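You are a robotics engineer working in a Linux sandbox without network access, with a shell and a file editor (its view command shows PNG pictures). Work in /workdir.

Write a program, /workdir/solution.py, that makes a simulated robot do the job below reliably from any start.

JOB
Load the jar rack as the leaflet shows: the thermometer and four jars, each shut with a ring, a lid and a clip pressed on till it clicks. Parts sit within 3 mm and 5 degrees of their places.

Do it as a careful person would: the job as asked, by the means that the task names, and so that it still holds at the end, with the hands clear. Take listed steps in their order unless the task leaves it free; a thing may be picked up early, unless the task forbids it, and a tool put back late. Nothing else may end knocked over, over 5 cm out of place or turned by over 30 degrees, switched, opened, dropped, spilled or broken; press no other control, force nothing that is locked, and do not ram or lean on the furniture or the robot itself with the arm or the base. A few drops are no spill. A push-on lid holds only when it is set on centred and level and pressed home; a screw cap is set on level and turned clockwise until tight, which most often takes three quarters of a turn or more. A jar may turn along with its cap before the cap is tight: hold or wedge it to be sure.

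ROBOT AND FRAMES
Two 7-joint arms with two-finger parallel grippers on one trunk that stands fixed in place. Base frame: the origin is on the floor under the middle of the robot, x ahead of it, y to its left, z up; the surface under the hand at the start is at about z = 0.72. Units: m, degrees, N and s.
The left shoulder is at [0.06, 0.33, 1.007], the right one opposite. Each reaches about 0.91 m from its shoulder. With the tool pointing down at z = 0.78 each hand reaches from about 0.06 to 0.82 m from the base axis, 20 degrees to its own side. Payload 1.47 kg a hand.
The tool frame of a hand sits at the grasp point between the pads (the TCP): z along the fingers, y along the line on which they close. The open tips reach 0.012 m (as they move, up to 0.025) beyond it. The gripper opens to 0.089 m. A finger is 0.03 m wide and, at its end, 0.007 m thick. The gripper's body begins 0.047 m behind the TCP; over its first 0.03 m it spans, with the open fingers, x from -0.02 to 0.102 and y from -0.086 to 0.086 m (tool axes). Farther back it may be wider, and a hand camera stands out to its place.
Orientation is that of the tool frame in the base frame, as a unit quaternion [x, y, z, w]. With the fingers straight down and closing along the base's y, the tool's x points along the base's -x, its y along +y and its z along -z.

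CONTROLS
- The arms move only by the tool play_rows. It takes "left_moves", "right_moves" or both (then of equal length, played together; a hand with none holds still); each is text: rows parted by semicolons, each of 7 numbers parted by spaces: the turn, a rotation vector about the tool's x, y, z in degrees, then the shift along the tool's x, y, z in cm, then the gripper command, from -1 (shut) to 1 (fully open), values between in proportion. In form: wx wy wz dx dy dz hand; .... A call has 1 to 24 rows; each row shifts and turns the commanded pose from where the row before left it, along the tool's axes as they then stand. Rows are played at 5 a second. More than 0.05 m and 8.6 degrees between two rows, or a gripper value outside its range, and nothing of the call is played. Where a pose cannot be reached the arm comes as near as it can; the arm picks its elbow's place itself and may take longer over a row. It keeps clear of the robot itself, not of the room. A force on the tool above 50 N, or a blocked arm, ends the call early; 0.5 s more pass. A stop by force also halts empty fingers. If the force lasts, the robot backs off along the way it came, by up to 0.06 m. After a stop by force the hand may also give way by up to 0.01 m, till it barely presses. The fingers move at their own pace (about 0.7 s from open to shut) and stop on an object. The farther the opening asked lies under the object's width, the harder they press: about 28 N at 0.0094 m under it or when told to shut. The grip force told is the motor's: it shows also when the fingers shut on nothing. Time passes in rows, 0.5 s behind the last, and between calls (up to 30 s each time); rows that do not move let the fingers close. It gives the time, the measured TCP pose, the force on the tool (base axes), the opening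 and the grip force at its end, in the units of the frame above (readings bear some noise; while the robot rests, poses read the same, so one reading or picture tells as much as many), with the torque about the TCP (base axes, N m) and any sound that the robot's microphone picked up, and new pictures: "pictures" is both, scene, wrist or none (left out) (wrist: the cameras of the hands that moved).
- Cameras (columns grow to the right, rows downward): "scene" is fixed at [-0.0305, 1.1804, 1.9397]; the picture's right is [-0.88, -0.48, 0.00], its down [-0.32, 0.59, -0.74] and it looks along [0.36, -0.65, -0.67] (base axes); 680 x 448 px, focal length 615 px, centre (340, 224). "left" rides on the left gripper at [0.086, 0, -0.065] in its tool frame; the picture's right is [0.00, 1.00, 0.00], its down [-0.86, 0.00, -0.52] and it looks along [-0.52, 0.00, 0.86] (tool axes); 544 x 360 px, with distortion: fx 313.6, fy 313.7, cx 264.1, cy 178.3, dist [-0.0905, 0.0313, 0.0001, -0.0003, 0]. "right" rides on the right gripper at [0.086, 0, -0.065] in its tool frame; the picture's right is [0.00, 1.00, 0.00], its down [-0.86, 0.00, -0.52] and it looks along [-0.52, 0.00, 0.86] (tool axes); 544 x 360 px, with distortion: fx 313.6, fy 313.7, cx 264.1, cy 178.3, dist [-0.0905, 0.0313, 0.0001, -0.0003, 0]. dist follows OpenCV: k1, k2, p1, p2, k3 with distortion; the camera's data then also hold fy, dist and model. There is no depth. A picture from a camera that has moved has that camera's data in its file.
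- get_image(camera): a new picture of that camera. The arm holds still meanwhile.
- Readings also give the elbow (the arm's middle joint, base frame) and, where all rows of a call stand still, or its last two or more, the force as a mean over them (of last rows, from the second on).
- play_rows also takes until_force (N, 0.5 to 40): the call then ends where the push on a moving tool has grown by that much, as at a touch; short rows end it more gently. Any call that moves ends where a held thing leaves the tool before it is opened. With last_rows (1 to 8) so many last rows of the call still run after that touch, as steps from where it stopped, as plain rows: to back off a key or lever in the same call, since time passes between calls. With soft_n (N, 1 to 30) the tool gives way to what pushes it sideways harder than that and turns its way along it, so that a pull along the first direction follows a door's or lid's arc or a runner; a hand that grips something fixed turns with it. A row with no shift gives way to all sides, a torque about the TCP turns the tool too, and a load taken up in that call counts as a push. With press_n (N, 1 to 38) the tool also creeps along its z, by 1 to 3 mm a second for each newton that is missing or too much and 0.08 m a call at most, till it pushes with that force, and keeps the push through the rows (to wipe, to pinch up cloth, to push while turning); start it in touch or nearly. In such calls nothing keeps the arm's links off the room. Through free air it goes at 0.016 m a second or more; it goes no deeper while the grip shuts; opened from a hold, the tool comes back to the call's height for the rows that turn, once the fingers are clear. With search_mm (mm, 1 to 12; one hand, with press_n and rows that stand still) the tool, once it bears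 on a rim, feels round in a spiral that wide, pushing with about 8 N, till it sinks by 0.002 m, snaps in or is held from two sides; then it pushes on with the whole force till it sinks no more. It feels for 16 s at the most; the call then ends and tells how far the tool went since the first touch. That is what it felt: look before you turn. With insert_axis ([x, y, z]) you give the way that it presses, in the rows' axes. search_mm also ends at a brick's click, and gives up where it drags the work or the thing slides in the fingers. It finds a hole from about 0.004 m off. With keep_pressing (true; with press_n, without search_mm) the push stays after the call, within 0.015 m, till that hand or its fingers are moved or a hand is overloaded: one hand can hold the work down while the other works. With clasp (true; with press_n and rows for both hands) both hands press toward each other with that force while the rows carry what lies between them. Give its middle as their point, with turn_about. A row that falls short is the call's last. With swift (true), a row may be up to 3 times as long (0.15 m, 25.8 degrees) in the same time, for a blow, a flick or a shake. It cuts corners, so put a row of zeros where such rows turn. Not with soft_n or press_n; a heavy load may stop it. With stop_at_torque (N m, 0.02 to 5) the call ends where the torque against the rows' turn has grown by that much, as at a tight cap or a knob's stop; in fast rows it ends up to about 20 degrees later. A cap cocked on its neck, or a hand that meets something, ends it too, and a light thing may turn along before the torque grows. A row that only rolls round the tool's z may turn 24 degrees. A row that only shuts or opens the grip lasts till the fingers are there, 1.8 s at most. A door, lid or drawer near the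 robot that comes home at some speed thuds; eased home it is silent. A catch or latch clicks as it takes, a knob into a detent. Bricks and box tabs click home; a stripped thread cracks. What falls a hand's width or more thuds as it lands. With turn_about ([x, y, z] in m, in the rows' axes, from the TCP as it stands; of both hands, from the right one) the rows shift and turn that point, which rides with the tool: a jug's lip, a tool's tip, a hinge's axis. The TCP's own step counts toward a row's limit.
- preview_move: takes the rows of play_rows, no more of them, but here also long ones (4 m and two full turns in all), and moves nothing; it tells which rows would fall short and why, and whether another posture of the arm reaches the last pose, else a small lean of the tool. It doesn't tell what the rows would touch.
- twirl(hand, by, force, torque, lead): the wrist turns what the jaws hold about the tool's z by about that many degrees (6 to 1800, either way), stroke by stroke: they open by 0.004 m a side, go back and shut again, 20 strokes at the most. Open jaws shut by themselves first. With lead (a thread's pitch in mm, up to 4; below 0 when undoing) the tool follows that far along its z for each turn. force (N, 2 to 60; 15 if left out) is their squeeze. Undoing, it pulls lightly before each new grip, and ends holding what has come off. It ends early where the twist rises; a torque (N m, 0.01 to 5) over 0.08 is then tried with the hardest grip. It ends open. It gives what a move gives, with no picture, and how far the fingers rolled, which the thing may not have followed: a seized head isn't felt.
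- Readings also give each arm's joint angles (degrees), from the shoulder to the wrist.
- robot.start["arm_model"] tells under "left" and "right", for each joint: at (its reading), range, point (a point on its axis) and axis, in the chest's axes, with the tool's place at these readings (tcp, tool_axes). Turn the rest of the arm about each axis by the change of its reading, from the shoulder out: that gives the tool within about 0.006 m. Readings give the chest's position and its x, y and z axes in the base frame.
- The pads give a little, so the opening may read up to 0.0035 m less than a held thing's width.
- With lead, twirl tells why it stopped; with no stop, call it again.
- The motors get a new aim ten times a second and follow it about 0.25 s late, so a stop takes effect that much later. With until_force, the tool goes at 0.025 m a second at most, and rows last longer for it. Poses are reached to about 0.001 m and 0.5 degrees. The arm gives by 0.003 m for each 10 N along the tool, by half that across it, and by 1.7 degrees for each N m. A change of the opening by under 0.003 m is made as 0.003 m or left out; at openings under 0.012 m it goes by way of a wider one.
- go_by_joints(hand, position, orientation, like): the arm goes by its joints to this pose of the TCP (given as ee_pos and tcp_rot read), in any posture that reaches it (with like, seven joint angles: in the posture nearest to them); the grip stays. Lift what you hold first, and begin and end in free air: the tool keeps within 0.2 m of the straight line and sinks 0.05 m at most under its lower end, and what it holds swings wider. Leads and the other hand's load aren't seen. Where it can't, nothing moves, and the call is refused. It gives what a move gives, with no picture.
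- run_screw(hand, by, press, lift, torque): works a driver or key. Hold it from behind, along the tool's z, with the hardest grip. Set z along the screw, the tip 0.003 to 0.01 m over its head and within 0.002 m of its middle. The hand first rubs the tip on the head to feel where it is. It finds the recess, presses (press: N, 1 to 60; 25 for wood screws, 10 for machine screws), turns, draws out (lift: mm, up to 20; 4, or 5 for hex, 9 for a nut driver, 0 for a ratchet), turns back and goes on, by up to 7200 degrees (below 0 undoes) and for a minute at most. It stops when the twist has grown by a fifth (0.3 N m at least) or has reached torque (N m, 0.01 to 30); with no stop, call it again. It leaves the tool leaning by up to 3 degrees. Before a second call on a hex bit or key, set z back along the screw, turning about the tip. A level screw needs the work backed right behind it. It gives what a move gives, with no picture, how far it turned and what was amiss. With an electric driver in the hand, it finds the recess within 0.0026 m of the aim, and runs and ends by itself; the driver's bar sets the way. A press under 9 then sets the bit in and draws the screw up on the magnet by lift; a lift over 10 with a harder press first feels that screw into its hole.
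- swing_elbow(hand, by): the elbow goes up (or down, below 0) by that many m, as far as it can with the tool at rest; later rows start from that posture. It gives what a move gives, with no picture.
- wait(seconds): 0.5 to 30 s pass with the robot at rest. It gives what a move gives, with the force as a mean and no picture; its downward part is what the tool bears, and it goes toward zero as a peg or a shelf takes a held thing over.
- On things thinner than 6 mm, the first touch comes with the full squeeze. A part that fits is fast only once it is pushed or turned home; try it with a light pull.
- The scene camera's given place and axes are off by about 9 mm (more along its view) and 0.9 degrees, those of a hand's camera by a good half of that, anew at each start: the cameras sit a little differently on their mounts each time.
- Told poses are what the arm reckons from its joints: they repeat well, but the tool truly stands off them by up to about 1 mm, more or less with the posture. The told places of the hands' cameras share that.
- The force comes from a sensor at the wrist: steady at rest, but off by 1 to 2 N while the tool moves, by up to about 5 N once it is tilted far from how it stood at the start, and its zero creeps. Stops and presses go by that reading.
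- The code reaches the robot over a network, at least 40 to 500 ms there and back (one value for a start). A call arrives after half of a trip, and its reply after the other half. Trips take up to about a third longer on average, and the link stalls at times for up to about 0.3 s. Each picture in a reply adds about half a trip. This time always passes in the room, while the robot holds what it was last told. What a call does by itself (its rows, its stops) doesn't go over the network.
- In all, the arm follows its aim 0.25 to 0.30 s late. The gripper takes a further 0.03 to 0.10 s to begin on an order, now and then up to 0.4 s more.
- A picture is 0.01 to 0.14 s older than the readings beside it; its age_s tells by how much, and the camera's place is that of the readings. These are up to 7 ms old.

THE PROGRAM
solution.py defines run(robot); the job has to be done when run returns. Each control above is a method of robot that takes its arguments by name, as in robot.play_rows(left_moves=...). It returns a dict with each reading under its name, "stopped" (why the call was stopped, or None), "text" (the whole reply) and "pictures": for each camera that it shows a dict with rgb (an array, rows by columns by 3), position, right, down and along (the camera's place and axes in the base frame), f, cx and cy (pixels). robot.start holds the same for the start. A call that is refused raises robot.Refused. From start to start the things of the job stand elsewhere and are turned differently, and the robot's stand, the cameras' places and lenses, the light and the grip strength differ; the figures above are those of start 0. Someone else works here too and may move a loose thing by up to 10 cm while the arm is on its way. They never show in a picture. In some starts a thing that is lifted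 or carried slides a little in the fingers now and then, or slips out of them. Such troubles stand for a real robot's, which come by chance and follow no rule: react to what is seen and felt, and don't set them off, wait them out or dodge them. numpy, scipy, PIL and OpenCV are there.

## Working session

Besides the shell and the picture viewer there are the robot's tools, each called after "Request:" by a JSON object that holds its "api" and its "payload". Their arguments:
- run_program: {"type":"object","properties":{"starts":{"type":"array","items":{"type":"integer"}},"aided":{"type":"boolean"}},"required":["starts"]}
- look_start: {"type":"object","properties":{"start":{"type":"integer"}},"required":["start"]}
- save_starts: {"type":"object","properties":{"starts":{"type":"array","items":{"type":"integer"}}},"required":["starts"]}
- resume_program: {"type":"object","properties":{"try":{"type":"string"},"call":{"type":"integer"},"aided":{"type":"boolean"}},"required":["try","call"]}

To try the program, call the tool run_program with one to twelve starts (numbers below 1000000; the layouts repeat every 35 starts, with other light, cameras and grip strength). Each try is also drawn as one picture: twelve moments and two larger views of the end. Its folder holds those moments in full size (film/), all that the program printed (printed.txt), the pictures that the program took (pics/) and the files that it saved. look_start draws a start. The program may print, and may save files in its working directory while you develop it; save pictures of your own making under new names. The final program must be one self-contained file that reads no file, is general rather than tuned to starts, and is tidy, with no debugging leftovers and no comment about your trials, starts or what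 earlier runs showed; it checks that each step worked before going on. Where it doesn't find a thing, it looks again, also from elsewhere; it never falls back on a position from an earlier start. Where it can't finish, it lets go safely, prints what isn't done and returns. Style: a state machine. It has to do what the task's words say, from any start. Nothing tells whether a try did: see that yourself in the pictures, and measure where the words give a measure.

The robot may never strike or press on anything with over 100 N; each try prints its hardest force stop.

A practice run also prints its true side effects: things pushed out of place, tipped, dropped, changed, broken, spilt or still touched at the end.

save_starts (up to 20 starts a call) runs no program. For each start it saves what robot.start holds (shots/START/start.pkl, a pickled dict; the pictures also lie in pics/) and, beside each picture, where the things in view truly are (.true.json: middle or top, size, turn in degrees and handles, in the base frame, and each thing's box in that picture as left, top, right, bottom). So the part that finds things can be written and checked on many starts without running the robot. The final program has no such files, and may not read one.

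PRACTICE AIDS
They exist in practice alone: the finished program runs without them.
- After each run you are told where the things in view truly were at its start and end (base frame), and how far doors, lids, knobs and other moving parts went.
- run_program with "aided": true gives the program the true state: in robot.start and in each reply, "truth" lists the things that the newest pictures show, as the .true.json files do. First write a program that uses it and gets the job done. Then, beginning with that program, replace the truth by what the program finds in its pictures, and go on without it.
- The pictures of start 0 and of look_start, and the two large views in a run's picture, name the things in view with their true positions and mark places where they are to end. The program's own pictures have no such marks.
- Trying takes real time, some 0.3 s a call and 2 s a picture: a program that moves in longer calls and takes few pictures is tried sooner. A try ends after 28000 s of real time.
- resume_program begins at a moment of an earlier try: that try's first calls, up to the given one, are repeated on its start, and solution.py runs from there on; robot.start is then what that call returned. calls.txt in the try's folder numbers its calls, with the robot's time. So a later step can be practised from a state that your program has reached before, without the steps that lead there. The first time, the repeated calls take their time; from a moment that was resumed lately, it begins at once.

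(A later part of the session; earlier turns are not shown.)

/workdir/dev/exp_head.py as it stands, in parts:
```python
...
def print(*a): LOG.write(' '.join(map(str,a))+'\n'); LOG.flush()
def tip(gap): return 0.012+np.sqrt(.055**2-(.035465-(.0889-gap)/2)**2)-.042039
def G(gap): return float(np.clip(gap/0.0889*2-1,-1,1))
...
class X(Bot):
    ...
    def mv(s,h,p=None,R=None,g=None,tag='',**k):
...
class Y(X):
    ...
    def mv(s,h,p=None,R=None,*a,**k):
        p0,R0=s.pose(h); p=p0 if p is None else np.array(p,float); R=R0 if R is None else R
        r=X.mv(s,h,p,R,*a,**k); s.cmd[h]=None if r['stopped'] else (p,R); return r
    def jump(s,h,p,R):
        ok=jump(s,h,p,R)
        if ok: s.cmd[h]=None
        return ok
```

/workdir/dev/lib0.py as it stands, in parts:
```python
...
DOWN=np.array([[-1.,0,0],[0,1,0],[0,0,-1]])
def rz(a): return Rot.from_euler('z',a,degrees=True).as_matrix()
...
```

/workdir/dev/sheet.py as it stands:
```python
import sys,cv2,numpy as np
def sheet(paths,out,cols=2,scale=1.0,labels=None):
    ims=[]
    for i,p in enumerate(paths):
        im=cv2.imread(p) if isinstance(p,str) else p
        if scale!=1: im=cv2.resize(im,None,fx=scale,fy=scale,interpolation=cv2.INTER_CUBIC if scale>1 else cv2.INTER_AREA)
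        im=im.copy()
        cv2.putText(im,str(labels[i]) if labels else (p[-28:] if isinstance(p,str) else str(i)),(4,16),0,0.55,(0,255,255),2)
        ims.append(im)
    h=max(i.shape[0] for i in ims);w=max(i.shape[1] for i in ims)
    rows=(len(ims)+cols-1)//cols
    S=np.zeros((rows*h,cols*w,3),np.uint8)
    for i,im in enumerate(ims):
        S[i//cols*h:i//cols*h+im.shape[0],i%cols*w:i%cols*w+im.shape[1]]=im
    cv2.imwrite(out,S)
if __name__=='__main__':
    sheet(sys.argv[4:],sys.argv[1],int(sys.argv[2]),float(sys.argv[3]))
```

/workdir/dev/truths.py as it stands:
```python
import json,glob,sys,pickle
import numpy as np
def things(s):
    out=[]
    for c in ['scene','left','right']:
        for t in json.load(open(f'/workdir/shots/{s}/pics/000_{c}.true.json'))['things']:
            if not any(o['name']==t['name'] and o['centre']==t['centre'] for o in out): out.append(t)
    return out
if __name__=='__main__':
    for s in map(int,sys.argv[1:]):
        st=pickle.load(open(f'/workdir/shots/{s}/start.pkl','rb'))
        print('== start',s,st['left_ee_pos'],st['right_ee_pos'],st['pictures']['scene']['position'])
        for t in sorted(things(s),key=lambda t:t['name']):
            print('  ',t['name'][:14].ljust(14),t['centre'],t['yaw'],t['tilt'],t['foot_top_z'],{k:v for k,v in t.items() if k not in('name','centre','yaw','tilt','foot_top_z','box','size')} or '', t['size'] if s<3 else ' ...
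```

View /workdir/out/a.png

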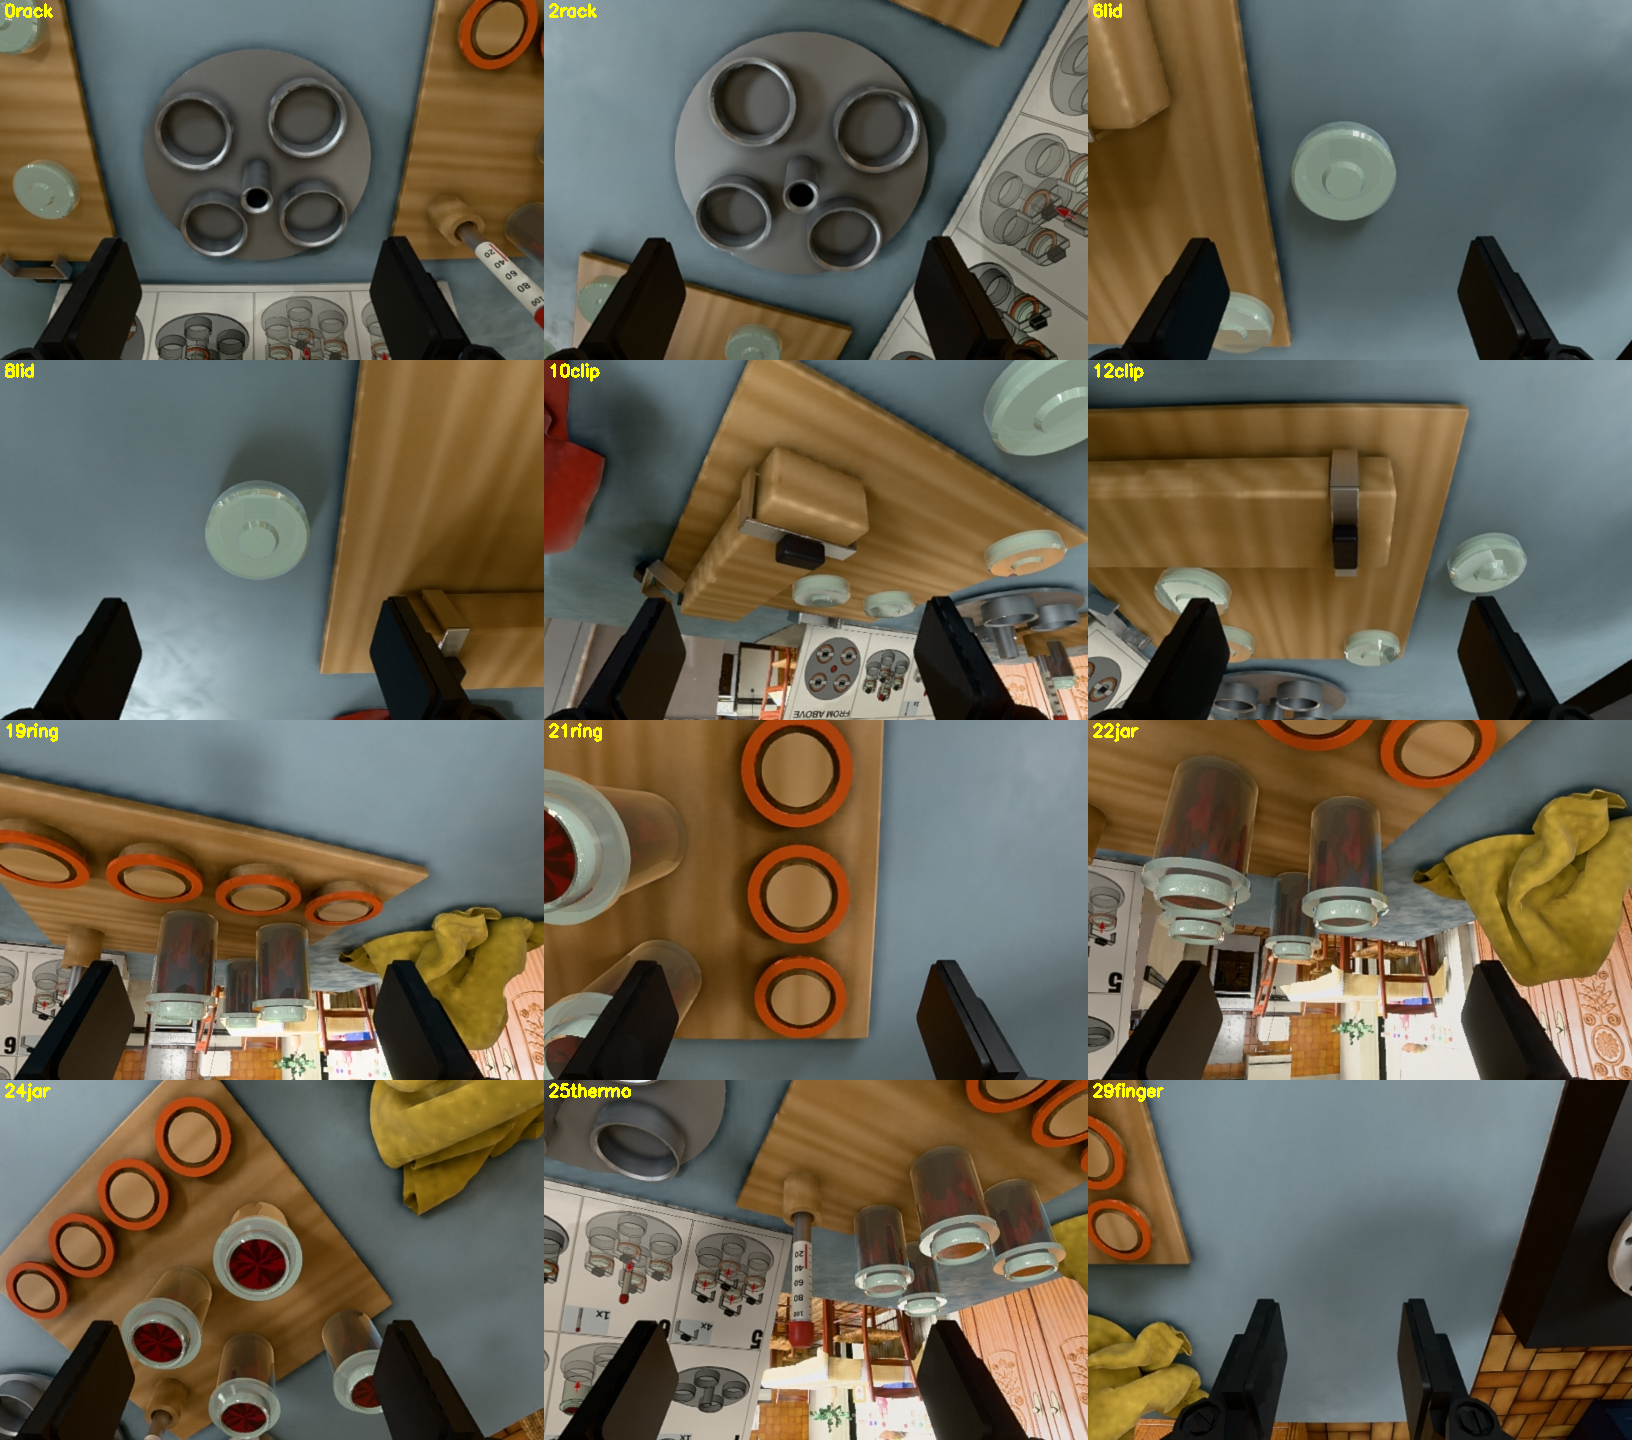

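```bash
cd /workdir; cut -c1-230 runs/008_start12/log.txt | head -70; grep -n -i -A12 "rubber\|ring" runs/007_start4/log.txt | cut -c1-200 | head -50
```

```text
jump t=4.9 [ 39.  32.   0. 109.  80.  28.  67.] [38.1, 32.0, 0.8, 108.7, 80.2, 27.2, 67.3] [-0.1 -0.1  0.1] None
jump t=10.8 [ 17.  10.   0. 117.  -0.  54. 107.] [17.3, 9.5, -0.5, 116.8, 0.1, 53.6, 106.9] [-0.2 -0.1 -0.3] None
--- 0.052 0.732
        12 [0.5375, 0.1863, 0.8006] F [0.1, 0.0, -0.2] 0.0661 0.0 ([0.537, 0.186, 0.74], -90.0, 0)  
        14 [0.5374, 0.1862, 0.7539] F [0.0, -0.1, -0.1] 0.0661 0.0 ([0.537, 0.186, 0.74], -90.0, 0)  
shut    15 [0.5373, 0.1862, 0.754] F [-0.2, -0.2, 0.1] 0.054 3.6 ([0.537, 0.186, 0.741], -90.0, 1)  
        16 [0.537, 0.1863, 0.7561] F [0.1, 0.1, -0.2] 0.0536 3.6 ([0.536, 0.186, 0.742], -90.0, 1)  
        18 [0.5369, 0.1863, 0.7582] F [0.0, 0.0, -0.2] 0.0536 3.9 ([0.536, 0.186, 0.742], -90.0, 1) ['stopped in row 2 (left hand): the held thing left the tool; the commanded pose is now the measured one'] 
        19 [0.5369, 0.1863, 0.7581] F [0.1, 0.1, -0.3] 0.0664 0.1 ([0.536, 0.186, 0.74], -90.0, 0)  
        20 [0.5368, 0.1865, 0.7995] F [-0.1, 0.0, -0.4] 0.0664 0.0 ([0.536, 0.186, 0.74], -90.0, 0)  
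--- 0.0532 0.732
        22 [0.537, 0.249, 0.8001] F [0.1, -0.3, -0.3] 0.0664 0.0 ([0.537, 0.249, 0.74], -90.0, 0)  
        23 [0.5376, 0.2493, 0.7558] F [-0.9, 0.1, 3.3] 0.0668 0.6 ([0.537, 0.249, 0.74], -90.0, 0)  
shut    25 [0.5375, 0.2492, 0.7544] F [-0.3, 0.1, 1.2] 0.0536 0.2 ([0.537, 0.249, 0.741], -90.0, 0)  
        26 [0.5372, 0.2496, 0.756] F [0.0, 0.0, -0.2] 0.0536 0.6 ([0.536, 0.249, 0.743], -90.0, 0)  
        27 [0.5368, 0.2493, 0.7581] F [-0.1, -0.2, -0.2] 0.0536 0.7 ([0.536, 0.249, 0.745], -90.0, 0)  
        28 [0.537, 0.2495, 0.761] F [0.1, -0.1, -0.1] 0.0536 0.5 ([0.536, 0.249, 0.748], -90.0, 0)  
        30 [0.5368, 0.2494, 0.7666] F [0.2, -0.3, -0.3] 0.0536 0.1 ([0.536, 0.249, 0.753], -90.0, 0)  
        31 [0.5369, 0.2494, 0.7666] F [0.4, -0.3, -0.2] 0.0536 0.6 ([0.536, 0.249, 0.753], -90.0, 0)  
        36 [0.5369, 0.2494, 0.7666] F [0.3, -0.4, -0.2] 0.0536 0.6 ([0.537, 0.249, 0.753], -90.0, 0)  
        37 [0.5372, 0.2493, 0.7544] F [-0.6, 0.0, 0.8] 0.0536 0.1 ([0.537, 0.249, 0.741], -90.0, 0)  
        39 [0.5371, 0.2494, 0.7545] F [-0.4, 0.5, 0.7] 0.0655 0.0 ([0.537, 0.249, 0.74], -90.0, 0)  
        40 [0.5367, 0.2487, 0.8001] F [-0.1, 0.0, 0.0] 0.0655 0.0 ([0.537, 0.249, 0.74], -90.0, 0)  
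--- 0.05 0.7372
        41 [0.5369, 0.312, 0.8003] F [0.4, -0.2, 0.1] 0.0655 0.1 ([0.537, 0.312, 0.74], -90.0, 0)  
        43 [0.5372, 0.3124, 0.7592] F [0.1, -0.1, 0.3] 0.0655 0.2 ([0.537, 0.312, 0.74], -90.0, 0)  
shut    44 [0.5371, 0.3121, 0.7591] F [0.2, -0.2, 0.3] 0.054 9.8 ([0.537, 0.312, 0.741], -90.0, 1)  
        45 [0.537, 0.3123, 0.7612] F [0.0, -0.1, -0.1] 0.0533 7.9 ([0.536, 0.312, 0.742], -90.0, 1)  
        46 [0.5368, 0.3125, 0.7632] F [0.2, -0.1, -0.2] 0.0533 7.1 ([0.536, 0.312, 0.742], -90.0, 1)  
        48 [0.537, 0.3122, 0.7664] F [0.1, -0.1, -0.1] 0.0497 0.1 ([0.537, 0.312, 0.74], -90.0, 0) ['stopped in row 3 (left hand): the held thing left the tool; the commanded pose is now the measured one'] 
        49 [0.5369, 0.3122, 0.7663] F [0.2, -0.1, -0.2] 0.0655 0.0 ([0.537, 0.312, 0.74], -90.0, 0)  
        50 [0.537, 0.3125, 0.7995] F [0.1, -0.2, -0.2] 0.0655 0.1 ([0.537, 0.312, 0.74], -90.0, 0)  
--- 0.0 0.7305
        51 [0.5365, 0.3745, 0.8] F [0.2, -0.3, 0.0] 0.0655 0.1 ([0.537, 0.375, 0.74], -90.0, 0)  
        53 [0.5361, 0.3744, 0.752] F [0.1, 0.2, 0.3] 0.0655 0.1 ([0.537, 0.375, 0.74], -90.0, 0)  
shut    54 [0.536, 0.3749, 0.7524] F [0.2, -0.2, 0.1] 0.0536 27.4 ([0.536, 0.375, 0.741], -90.0, 1)  
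        56 [0.5363, 0.375, 0.7547] F [0.2, -0.2, 0.0] 0.0536 27.7 ([0.536, 0.375, 0.743], -90.0, 1)  
        58 [0.5369, 0.375, 0.7566] F [0.1, -0.1, -0.1] 0.0533 27.7 ([0.536, 0.375, 0.743], -90.0, 1)  
        60 [0.5365, 0.3748, 0.7595] F [0.2, -0.2, -0.1] 0.0524 27.9 ([0.536, 0.375, 0.742], -90.0, 1)  
        61 [0.5372, 0.375, 0.7652] F [1.8, 0.7, -0.1] 0.034 27.4 ([0.537, 0.375, 0.744], -90.0, 0)  
        62 [0.5372, 0.375, 0.7652] F [3.1, 1.2, -0.6] 0.034 27.8 ([0.537, 0.375, 0.744], -90.0, 0)  
        67 [0.5372, 0.375, 0.7655] F [0.1, 0.9, 3.2] 0.034 28.0 ([0.537, 0.375, 0.744], -90.0, 0)  
        69 [0.5373, 0.375, 0.7655] F [-11.4, 0.2, 29.3] 0.034 27.9 ([0.537, 0.375, 0.744], -90.0, 0)  
        71 [0.5373, 0.3751, 0.7656] F [0.0, -0.1, 0.0] 0.0661 0.2 ([0.537, 0.375, 0.74], -90.0, 0)  
        72 [0.536, 0.375, 0.8] F [0.1, -0.2, -0.3] 0.0661 0.0 ([0.537, 0.375, 0.74], -90.0, 0)  
14:--- {'name': 'rubber sealing ring', 'centre': [0.537, 0.136, 0.74], 'size': [0.054, 0.054, 0.003], 'yaw': -90.0, 'tilt': 0, 'foot_top_z': [0.739, 0.742]}
15-        25 [0.5369, 0.1359, 0.9003] F [0.0, 0.1, -0.4] 0.0655 0.0 ([0.537, 0.136, 0.74], -90.0, 0)  
16-        27 [0.5372, 0.1367, 0.7795] F [0.1, 0.3, -0.1] 0.0655 0.1 ([0.537, 0.136, 0.74], -90.0, 0)  
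17-        28 [0.5369, 0.1357, 0.7545] F [0.2, 0.0, -0.3] 0.0655 0.0 ([0.537, 0.136, 0.74], -90.0, 0)  
18-shut    30 [0.5368, 0.1357, 0.7544] F [0.2, 0.1, 0.0] 0.0536 27.8 ([0.536, 0.136, 0.742], -90.0, 2)  
19-        32 [0.5371, 0.1366, 0.7574] F [-0.2, 0.1, -0.1] 0.0528 17.8 ([0.537, 0.137, 0.743], -90.0, 2)  
20-        34 [0.5374, 0.1357, 0.7655] F [0.2, 0.3, 0.1] 0.0444 0.0 ([0.534, 0.136, 0.741], -90.0, 0) ['stopped in row 5 (left hand): the held thing left the tool; the commanded pose is now the measur
21-        35 [0.5363, 0.1359, 0.8798] F [0.0, 0.2, 0.2] 0.0444 0.0 ([0.534, 0.136, 0.74], -90.0, 0)  
22-        36 [0.6037, 0.0011, 0.8809] F [0.6, -0.2, 0.1] 0.0444 0.1 ([0.534, 0.136, 0.74], -90.0, 0)  
23-        38 [0.6025, 0.0016, 0.8294] F [0.0, 0.3, -0.3] 0.0444 0.0 ([0.534, 0.136, 0.74], -90.0, 0)  
24-down    40 [0.6035, 0.0013, 0.8228] F [0.2, 0.2, 0.0] 0.0444 0.1 ([0.534, 0.136, 0.74], -90.0, 0)  TOUCH
25-        41 [0.6034, 0.0013, 0.8228] F [0.0, 0.1, 0.1] 0.0655 0.0 ([0.534, 0.136, 0.74], -90.0, 0)  
26-        42 [0.6021, 0.0021, 0.8694] F [0.3, -0.1, -0.5] 0.0655 0.0 ([0.534, 0.136, 0.74], -90.0, 0)  
--
39:--- {'name': 'spring clip', 'centre': [0.55, -0.395, 0.753], 'size': [0.061, 0.012, 0.042], 'yaw': -90.0, 'tilt': 0, 'foot_top_z': [0.732, 0.774]}
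40-        65 [0.5495, -0.3949, 0.8811] F [0.6, -0.3, 0.1] 0.0301 0.1 ([0.55, -0.395, 0.753], -90.0, 0)  
41-        66 [0.5507, -0.3952, 0.8096] F [0.0, 0.1, 0.6] 0.0301 0.0 ([0.55, -0.395, 0.753], -90.0, 0)  
42-        67 [0.5497, -0.395, 0.7891] F [0.2, 0.1, 0.1] 0.0301 0.0 ([0.55, -0.395, 0.753], -90.0, 0)  
43-shut    69 [0.5498, -0.395, 0.7893] F [0.2, 0.1, 0.3] 0.0119 27.7 ([0.55, -0.395, 0.753], -90.0, 0)  
44-        70 [0.5499, -0.395, 0.9001] F [0.1, -0.4, -0.5] 0.0119 28.2 ([0.55, -0.395, 0.864], -90.0, 0)  
45-        73 [0.603, 0.0011, 0.8993] F [0.4, -0.2, 0.1] 0.0119 28.0 ([0.603, 0.001, 0.863], -83.0, 0)  
46-        74 [0.6033, 0.0009, 0.8748] F [0.2, -0.6, 0.1] 0.0119 27.8 ([0.603, 0.001, 0.839], -83.0, 0)  
47-touch   78 [0.6032, 0.0016, 0.8479] F [0.6, -0.1, 0.9] 0.0119 27.6 ([0.603, 0.001, 0.812], -83.0, 0)  TOUCH
48-press   80 [0.6038, 0.0014, 0.8466] F [-0.1, 0.0, 0.0] 0.0119 27.7 ([0.604, 0.001, 0.81], -83.0, 0) ['heard: snap'] TOUCH
49-press   84 [0.6043, 0.0017, 0.8465] F [0.1, 0.4, 0.6] 0.0119 28.3 ([0.604, 0.002, 0.81], -83.0, 0)  TOUCH
50-press   89 [0.6057, 0.003, 0.8465] F [-8.7, -5.7, 28.8] 0.0119 27.7 ([0.605, 0.003, 0.811], -83.0, 1)  
51-pull    92 [0.6054, 0.0028, 0.8464] F [-3.8, -2.4, 17.3] 0.0119 27.8 ([0.605, 0.003, 0.811], -83.0, 1)  
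```

```bash
cd /workdir/dev; python3 -c "
import pickle,collections
from truths import things
D=pickle.load(open('geo4.pkl','rb'))
for i in (0,6,10,12,19,24): print(i,collections.Counter(t['name'][:12] for t in D[i]['truth']))
import numpy as np
for s in range(35):
    T=things(s); r=[t for t in T if 'rack' in t['name']]; g=[t for t in T if 'rubber' in t['name']]
    c=np.mean([t['centre'] for t in g],0)
    if not r: print(s,'no rack'); continue
    r=r[0]; p=np.array(r['centre'][:2]); a=np.radians(r['yaw']); R=np.array([[np.cos(a),-np.sin(a)],[np.sin(a),np.cos(a)]])
    cups=np.array([p+R@[i*.043,j*.043] for i in(1,-1) for j in(1,-1)])
    print(s,r['centre'][:2],r['yaw'],'rings',len(g),c[:2].round(3),g[0]['yaw'],'far L %.3f R %.3f'%(np.linalg.norm(cups-[.06,.33],axis=1).max(),np.linalg.norm(cups-[.06,-.33],axis=1).max()),[(t['centre'][:2],t['yaw']) for t in T if 'cherry' in t['name'] and t['tilt']>5])
"
```

```text
0 Counter({'cherry jar': 4, 'rubber seali': 4, 'glass jar li': 4, 'spring clip': 2, 'jar rack': 1, 'preserving t': 1})
6 Counter({'cherry jar': 4, 'rubber seali': 4, 'glass jar li': 4, 'spring clip': 2, 'jar rack': 1, 'preserving t': 1})
10 Counter({'cherry jar': 4, 'rubber seali': 4, 'glass jar li': 4, 'spring clip': 2, 'jar rack': 1, 'preserving t': 1})
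12 Counter({'cherry jar': 4, 'rubber seali': 4, 'glass jar li': 4, 'spring clip': 2, 'jar rack': 1, 'preserving t': 1})
19 Counter({'cherry jar': 4, 'rubber seali': 4, 'glass jar li': 4, 'spring clip': 2, 'jar rack': 1, 'preserving t': 1})
24 Counter({'cherry jar': 4, 'rubber seali': 4, 'glass jar li': 4, 'spring clip': 2, 'jar rack': 1, 'preserving t': 1})
0 [0.65, -0.006] -94.0 rings 4 [0.537 0.28 ] -90.0 far L 0.737 R 0.733 []
1 [0.603, 0.063] -7.0 rings 4 [0.537 0.33 ] -90.0 far L 0.660 R 0.731 [([0.815, 0.329], -76.0)]
2 [0.645, -0.053] 95.0 rings 4 [0.537 0.23 ] -90.0 far L 0.760 R 0.703 []
3 [0.699, 0.001] -89.0 rings 4 [0.587 0.28 ] -90.0 far L 0.777 R 0.778 []
4 [0.651, -0.036] -83.0 rings 4 [0.537 0.23 ] -90.0 far L 0.756 R 0.715 []
5 [0.684, 0.005] -81.0 rings 4 [0.596 0.274] -91.0 far L 0.764 R 0.763 []
6 [0.629, 0.068] -84.0 rings 4 [0.537 0.33 ] -90.0 far L 0.686 R 0.753 []
7 [0.748, -0.057] -87.0 rings 4 [ 0.763 -0.33 ] 90.0 far L 0.849 R 0.795 []
8 [0.645, 0.074] -94.0 rings 4 [0.537 0.33 ] -90.0 far L 0.694 R 0.771 [([0.812, 0.319], -79.0)]
9 [0.581, 0.067] -179.0 rings 4 [0.546 0.334] -90.0 far L 0.642 R 0.715 []
10 [0.679, 0.111] -95.0 rings 4 [0.587 0.38 ] -90.0 far L 0.710 R 0.821 []
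11 [0.603, 0.127] -88.0 rings 4 [0.587 0.38 ] -90.0 far L 0.636 R 0.770 [([0.87, 0.465], 112.0)]
12 [0.617, 0.003] -83.0 rings 4 [0.537 0.28 ] -90.0 far L 0.706 R 0.706 [([0.815, 0.255], -99.0)]
13 [0.659, 0.069] -85.0 rings 4 [0.538 0.334] -90.0 far L 0.712 R 0.778 []
14 [0.534, 0.055] -99.0 rings 4 [0.546 0.336] -91.0 far L 0.604 R 0.671 []
15 [0.708, 0.062] -94.0 rings 4 [0.585 0.332] -90.0 far L 0.756 R 0.817 []
16 [0.694, 0.092] -91.0 rings 4 [0.587 0.38 ] -90.0 far L 0.733 R 0.821 []
17 [0.661, 0.127] -93.0 rings 4 [0.587 0.38 ] -90.0 far L 0.688 R 0.816 [([0.869, 0.402], 113.0)]
18 [0.626, 0.004] 6.0 rings 4 [0.537 0.28 ] -90.0 far L 0.713 R 0.714 [([0.813, 0.353], 88.0)]
19 [0.697, 0.056] 89.0 rings 4 [0.594 0.326] -90.0 far L 0.750 R 0.804 []
20 [0.546, 0.051] 172.0 rings 4 [0.537 0.33 ] -90.0 far L 0.617 R 0.678 []
21 [0.622, 0.048] -96.0 rings 4 [0.535 0.324] -90.0 far L 0.685 R 0.738 []
22 [0.544, -0.046] -6.0 rings 4 [0.537 0.23 ] -90.0 far L 0.672 R 0.621 [([0.825, 0.226], -109.0)]
23 [0.72, 0.1] -88.0 rings 4 [0.594 0.388] -93.0 far L 0.755 R 0.847 []
24 [0.697, -0.064] 94.0 rings 4 [ 0.756 -0.334] 90.0 far L 0.809 R 0.745 []
25 [0.629, 0.159] -80.0 rings 4 [0.537 0.431] -90.0 far L 0.652 R 0.809 [([0.813, 0.46], 88.0)]
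26 [0.635, 0.062] -83.0 rings 4 [0.537 0.33 ] -90.0 far L 0.694 R 0.754 []
27 [0.587, 0.061] -171.0 rings 4 [0.591 0.338] -94.0 far L 0.652 R 0.714 []
28 [0.661, 0.02] -93.0 rings 4 [0.537 0.28 ] -90.0 far L 0.733 R 0.755 []
29 [0.64, 0.053] -86.0 rings 4 [0.537 0.33 ] -90.0 far L 0.702 R 0.754 []
30 [0.671, -0.073] 94.0 rings 4 [ 0.763 -0.33 ] 90.0 far L 0.792 R 0.718 []
31 [0.584, 0.06] -102.0 rings 4 [0.537 0.33 ] -90.0 far L 0.643 R 0.714 [([0.813, 0.458], -88.0)]
32 [0.618, 0.079] -89.0 rings 4 [0.537 0.33 ] -90.0 far L 0.669 R 0.752 []
33 [0.653, 0.121] -93.0 rings 4 [0.537 0.38 ] -90.0 far L 0.683 R 0.806 []
34 [0.601, 0.163] 12.0 rings 4 [0.542 0.431] -90.0 far L 0.625 R 0.791 []
```

```bash
cd /workdir; ls runs/008_start12/pics; cd dev; python3 -c "
import glob,cv2
from sheet import sheet
F=sorted(glob.glob('../runs/008_start12/pics/*_right.png'))[1:]
sheet([cv2.imread(f)[120:250,170:360] for f in F],'../out/a.png',2,4.0)
"
```

```text
000_left.json
000_left.png
000_right.json
000_right.png
000_scene.json
000_scene.png
009_right.json
009_right.png
011_right.json
011_right.png
```

View /workdir/out/a.png

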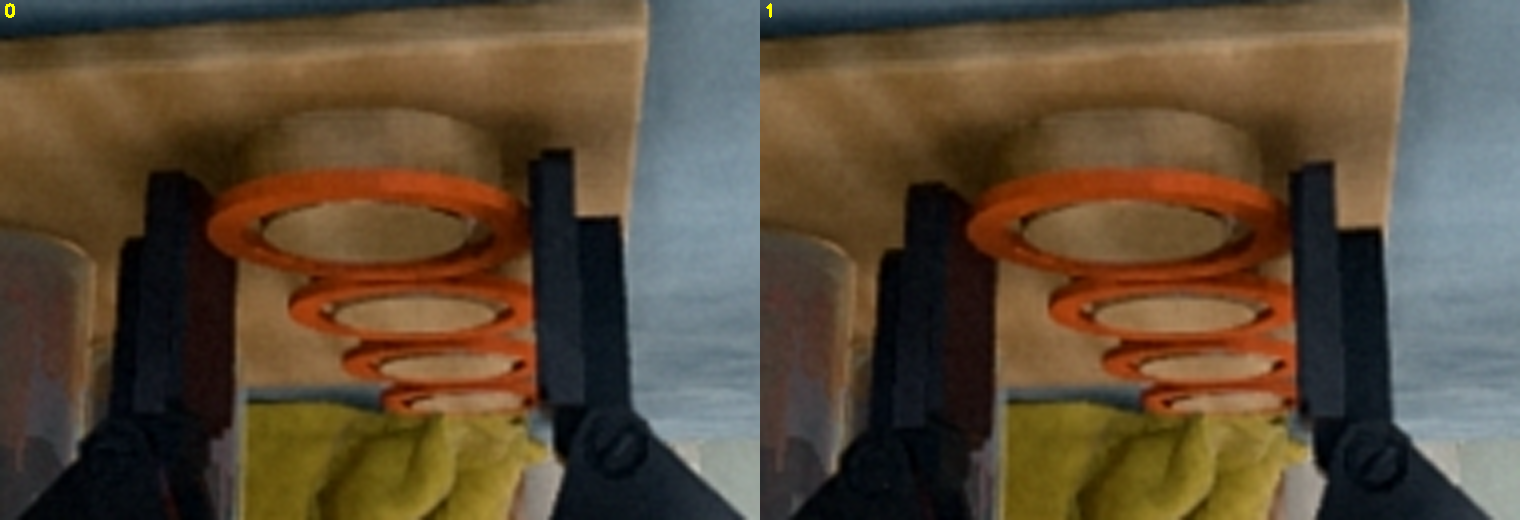

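```bash
cd /workdir; cat dev/lib0.py dev/kin0.py dev/exp_head.py > solution.py; cat >> solution.py <<'EOF'
def run(robot):
    b=Y(robot); T=b.truth=robot.start['truth']; mv=b.mv
    rings=sorted([t for t in T if 'rubber' in t['name']],key=lambda t:t['centre'][1])
    u,v,_=rings[0]['centre']
    h='left'; R=rz(-90)@DOWN
    b.jump(h,[u,v,0.9],R)
    # gap, tipz, dx(base), dy, yaw, liftstep, tighten
    trials=[(0.0532,0.735,0,0,-90,0.003,0.050),(0.0532,0.7375,0,0,-90,0.02,0.045),(0.050,0.735,0,0,-90,0.02,None),(0.050,0.735,0.001,0,-90,0.003,None),
            (0.050,0.735,-0.001,0,-90,0.003,None),(0.050,0.735,0.002,0,-90,0.003,None),(0.0526,0.735,0,0,-90,0.003,None),(0.0526,0.735,0.001,0,-90,0.003,None),(0.050,0.735,0,0,-60,0.003,None),(0.050,0.735,0,0,-120,0.003,None),(0.050,0.735,0.001,0.003,-90,0.003,None),(0.0532,0.735,0.001,0.003,-90,0.003,0.0)]
    for i,(gp,tz,dx,dy,yaw,st,tight) in enumerate(trials):
        t=rings[i%4]; u,v,_=t['centre']; b.watch=('rubber',np.array(t['centre'])); print('---',gp,tz,dx,dy,yaw,st,tight); z=tz+tip(0.054)
        R=rz(yaw)@DOWN; u+=dx; v+=dy
        mv(h,[u,v,0.84],R,g=G(0.062),step=0.03); mv(h,[u,v,z],step=0.01,tail=1,tag='down'); mv(h,g=G(gp),tail=2,tag='shut')
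        for dz in((0.002,0.004,0.007,0.02) if st<0.01 else (0.02,)):
            r=mv(h,[u,v,z+dz],step=st,tail=1)
            if r['stopped']: break
        else:
            if tight is not None:
                mv(h,g=G(tight),tail=3,tag='tight'); mv(h,tail=10)
                mv(h,[u,v,z+0.08],step=0.04,tail=1); mv(h,[u,v,z+0.02],step=0.04,tail=1)
            mv(h,[u,v,z+0.001],step=0.003,tail=1,tag='back')
        mv(h,g=G(0.062),tail=2,tag='open'); mv(h,[u,v,0.84],step=0.03)
EOF
python3 -c "import ast;ast.parse(open('solution.py').read())"
```

```text
(no output)
```

Request:
{"api": "run_program", "payload": {"starts": [4,20], "aided": true}}

```text
start 4: the program ran to its end; ended at 181 s after 112 calls; force stops 1, the hardest at 50 N; side effects: none; picture: runs/009_start4/film.png
truly, at the start (base frame, m): jar rack middle [0.651, -0.036, 0.751], turned -83.0 degrees; cherry jar middle [0.622, 0.315, 0.769], turned -90.0 degrees; rubber sealing ring middle [0.537, 0.325, 0.74], turned -90.0 degrees; glass jar lid middle [0.527, -0.214, 0.737], turned -138.0 degrees; cherry jar middle [0.622, 0.23, 0.769], turned -90.0 degrees; rubber sealing ring middle [0.537, 0.262, 0.74], turned -90.0 degrees; glass jar lid middle [0.448, -0.33, 0.728], turned -6.0 degrees; cherry jar middle [0.748, 0.316, 0.769], turned -100.0 degrees; rubber sealing ring middle [0.537, 0.199, 0.74], turned -90.0 degrees; glass jar lid middle [0.667, -0.222, 0.737], turned -90.0 degrees; cherry jar middle [0.707, 0.23, 0.769], turned -90.0 degrees; rubber sealing ring middle [0.537, 0.136, 0.74], turned -90.0 degrees; glass jar lid middle [0.667, -0.307, 0.737], turned -90.0 degrees; preserving thermometer middle [0.692, 0.14, 0.798], turned -90.0 degrees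; spring clip middle [0.55, -0.395, 0.753], turned -90.0 degrees; spring clip middle [0.766, -0.396, 0.732], turned -5.0 degrees
truly, at the end (base frame, m): jar rack middle [0.651, -0.036, 0.751], turned -83.0 degrees; cherry jar middle [0.629, 0.314, 0.769], turned -91.0 degrees; rubber sealing ring middle [0.534, 0.326, 0.74], turned -86.0 degrees; glass jar lid middle [0.527, -0.214, 0.737], turned -138.0 degrees; cherry jar middle [0.622, 0.23, 0.769], turned -90.0 degrees; rubber sealing ring middle [0.532, 0.261, 0.741], turned -89.0 degrees; glass jar lid middle [0.448, -0.33, 0.728], turned -6.0 degrees; cherry jar middle [0.748, 0.316, 0.769], turned -100.0 degrees; rubber sealing ring middle [0.538, 0.199, 0.74], turned -90.0 degrees; glass jar lid middle [0.667, -0.222, 0.737], turned -90.0 degrees; cherry jar middle [0.707, 0.23, 0.769], turned -90.0 degrees; rubber sealing ring middle [0.537, 0.135, 0.74], turned -94.0 degrees; glass jar lid middle [0.667, -0.307, 0.737], turned -90.0 degrees; preserving thermometer middle [0.692, 0.14, 0.798], turned -90.0 degrees; spring clip middle [0.55, -0.395, 0.753], turned -90.0 degrees; spring clip middle [0.766, -0.396, 0.732], turned -5.0 degrees

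start 20: the program ran to its end; ended at 190 s after 112 calls; force stops 1, the hardest at 50 N; side effects: none; picture: runs/009_start20/film.png
truly, at the start (base frame, m): jar rack middle [0.546, 0.051, 0.751], turned 172.0 degrees; cherry jar middle [0.622, 0.415, 0.769], turned -90.0 degrees; rubber sealing ring middle [0.537, 0.425, 0.74], turned -90.0 degrees; glass jar lid middle [0.577, -0.122, 0.737], turned -90.0 degrees; cherry jar middle [0.611, 0.278, 0.769], turned 158.0 degrees; rubber sealing ring middle [0.537, 0.362, 0.74], turned -90.0 degrees; glass jar lid middle [0.479, -0.258, 0.734], turned 154.0 degrees; cherry jar middle [0.714, 0.443, 0.769], turned 143.0 degrees; rubber sealing ring middle [0.537, 0.299, 0.74], turned -90.0 degrees; glass jar lid middle [0.667, -0.122, 0.737], turned -90.0 degrees; cherry jar middle [0.701, 0.298, 0.769], turned 165.0 degrees; rubber sealing ring middle [0.537, 0.236, 0.74], turned -90.0 degrees; glass jar lid middle [0.482, -0.346, 0.733], turned 155.0 degrees; preserving thermometer middle [0.692, 0.24, 0.798], turned -90.0 degrees; spring clip middle [0.55, -0.295, 0.753], turned -90.0 degrees; spring clip middle [0.653, -0.238, 0.735], turned -86.0 degrees
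truly, at the end (base frame, m): jar rack middle [0.546, 0.051, 0.751], turned 172.0 degrees; cherry jar middle [0.63, 0.416, 0.769], turned -94.0 degrees; rubber sealing ring middle [0.529, 0.427, 0.74], turned -83.0 degrees; glass jar lid middle [0.577, -0.122, 0.737], turned -90.0 degrees; cherry jar middle [0.624, 0.273, 0.769], turned 154.0 degrees; rubber sealing ring middle [0.536, 0.362, 0.74], turned -90.0 degrees; glass jar lid middle [0.479, -0.258, 0.734], turned 154.0 degrees; cherry jar middle [0.714, 0.443, 0.769], turned 143.0 degrees; rubber sealing ring middle [0.535, 0.3, 0.74], turned -87.0 degrees; glass jar lid middle [0.667, -0.122, 0.737], turned -90.0 degrees; cherry jar middle [0.701, 0.298, 0.769], turned 165.0 degrees; rubber sealing ring middle [0.537, 0.236, 0.74], turned -91.0 degrees; glass jar lid middle [0.482, -0.346, 0.733], turned 155.0 degrees; preserving thermometer middle [0.692, 0.24, 0.798], turned -90.0 degrees; spring clip middle [0.55, -0.295, 0.753], turned -90.0 degrees; spring clip middle [0.653, -0.238, 0.735], turned -86.0 degrees
```

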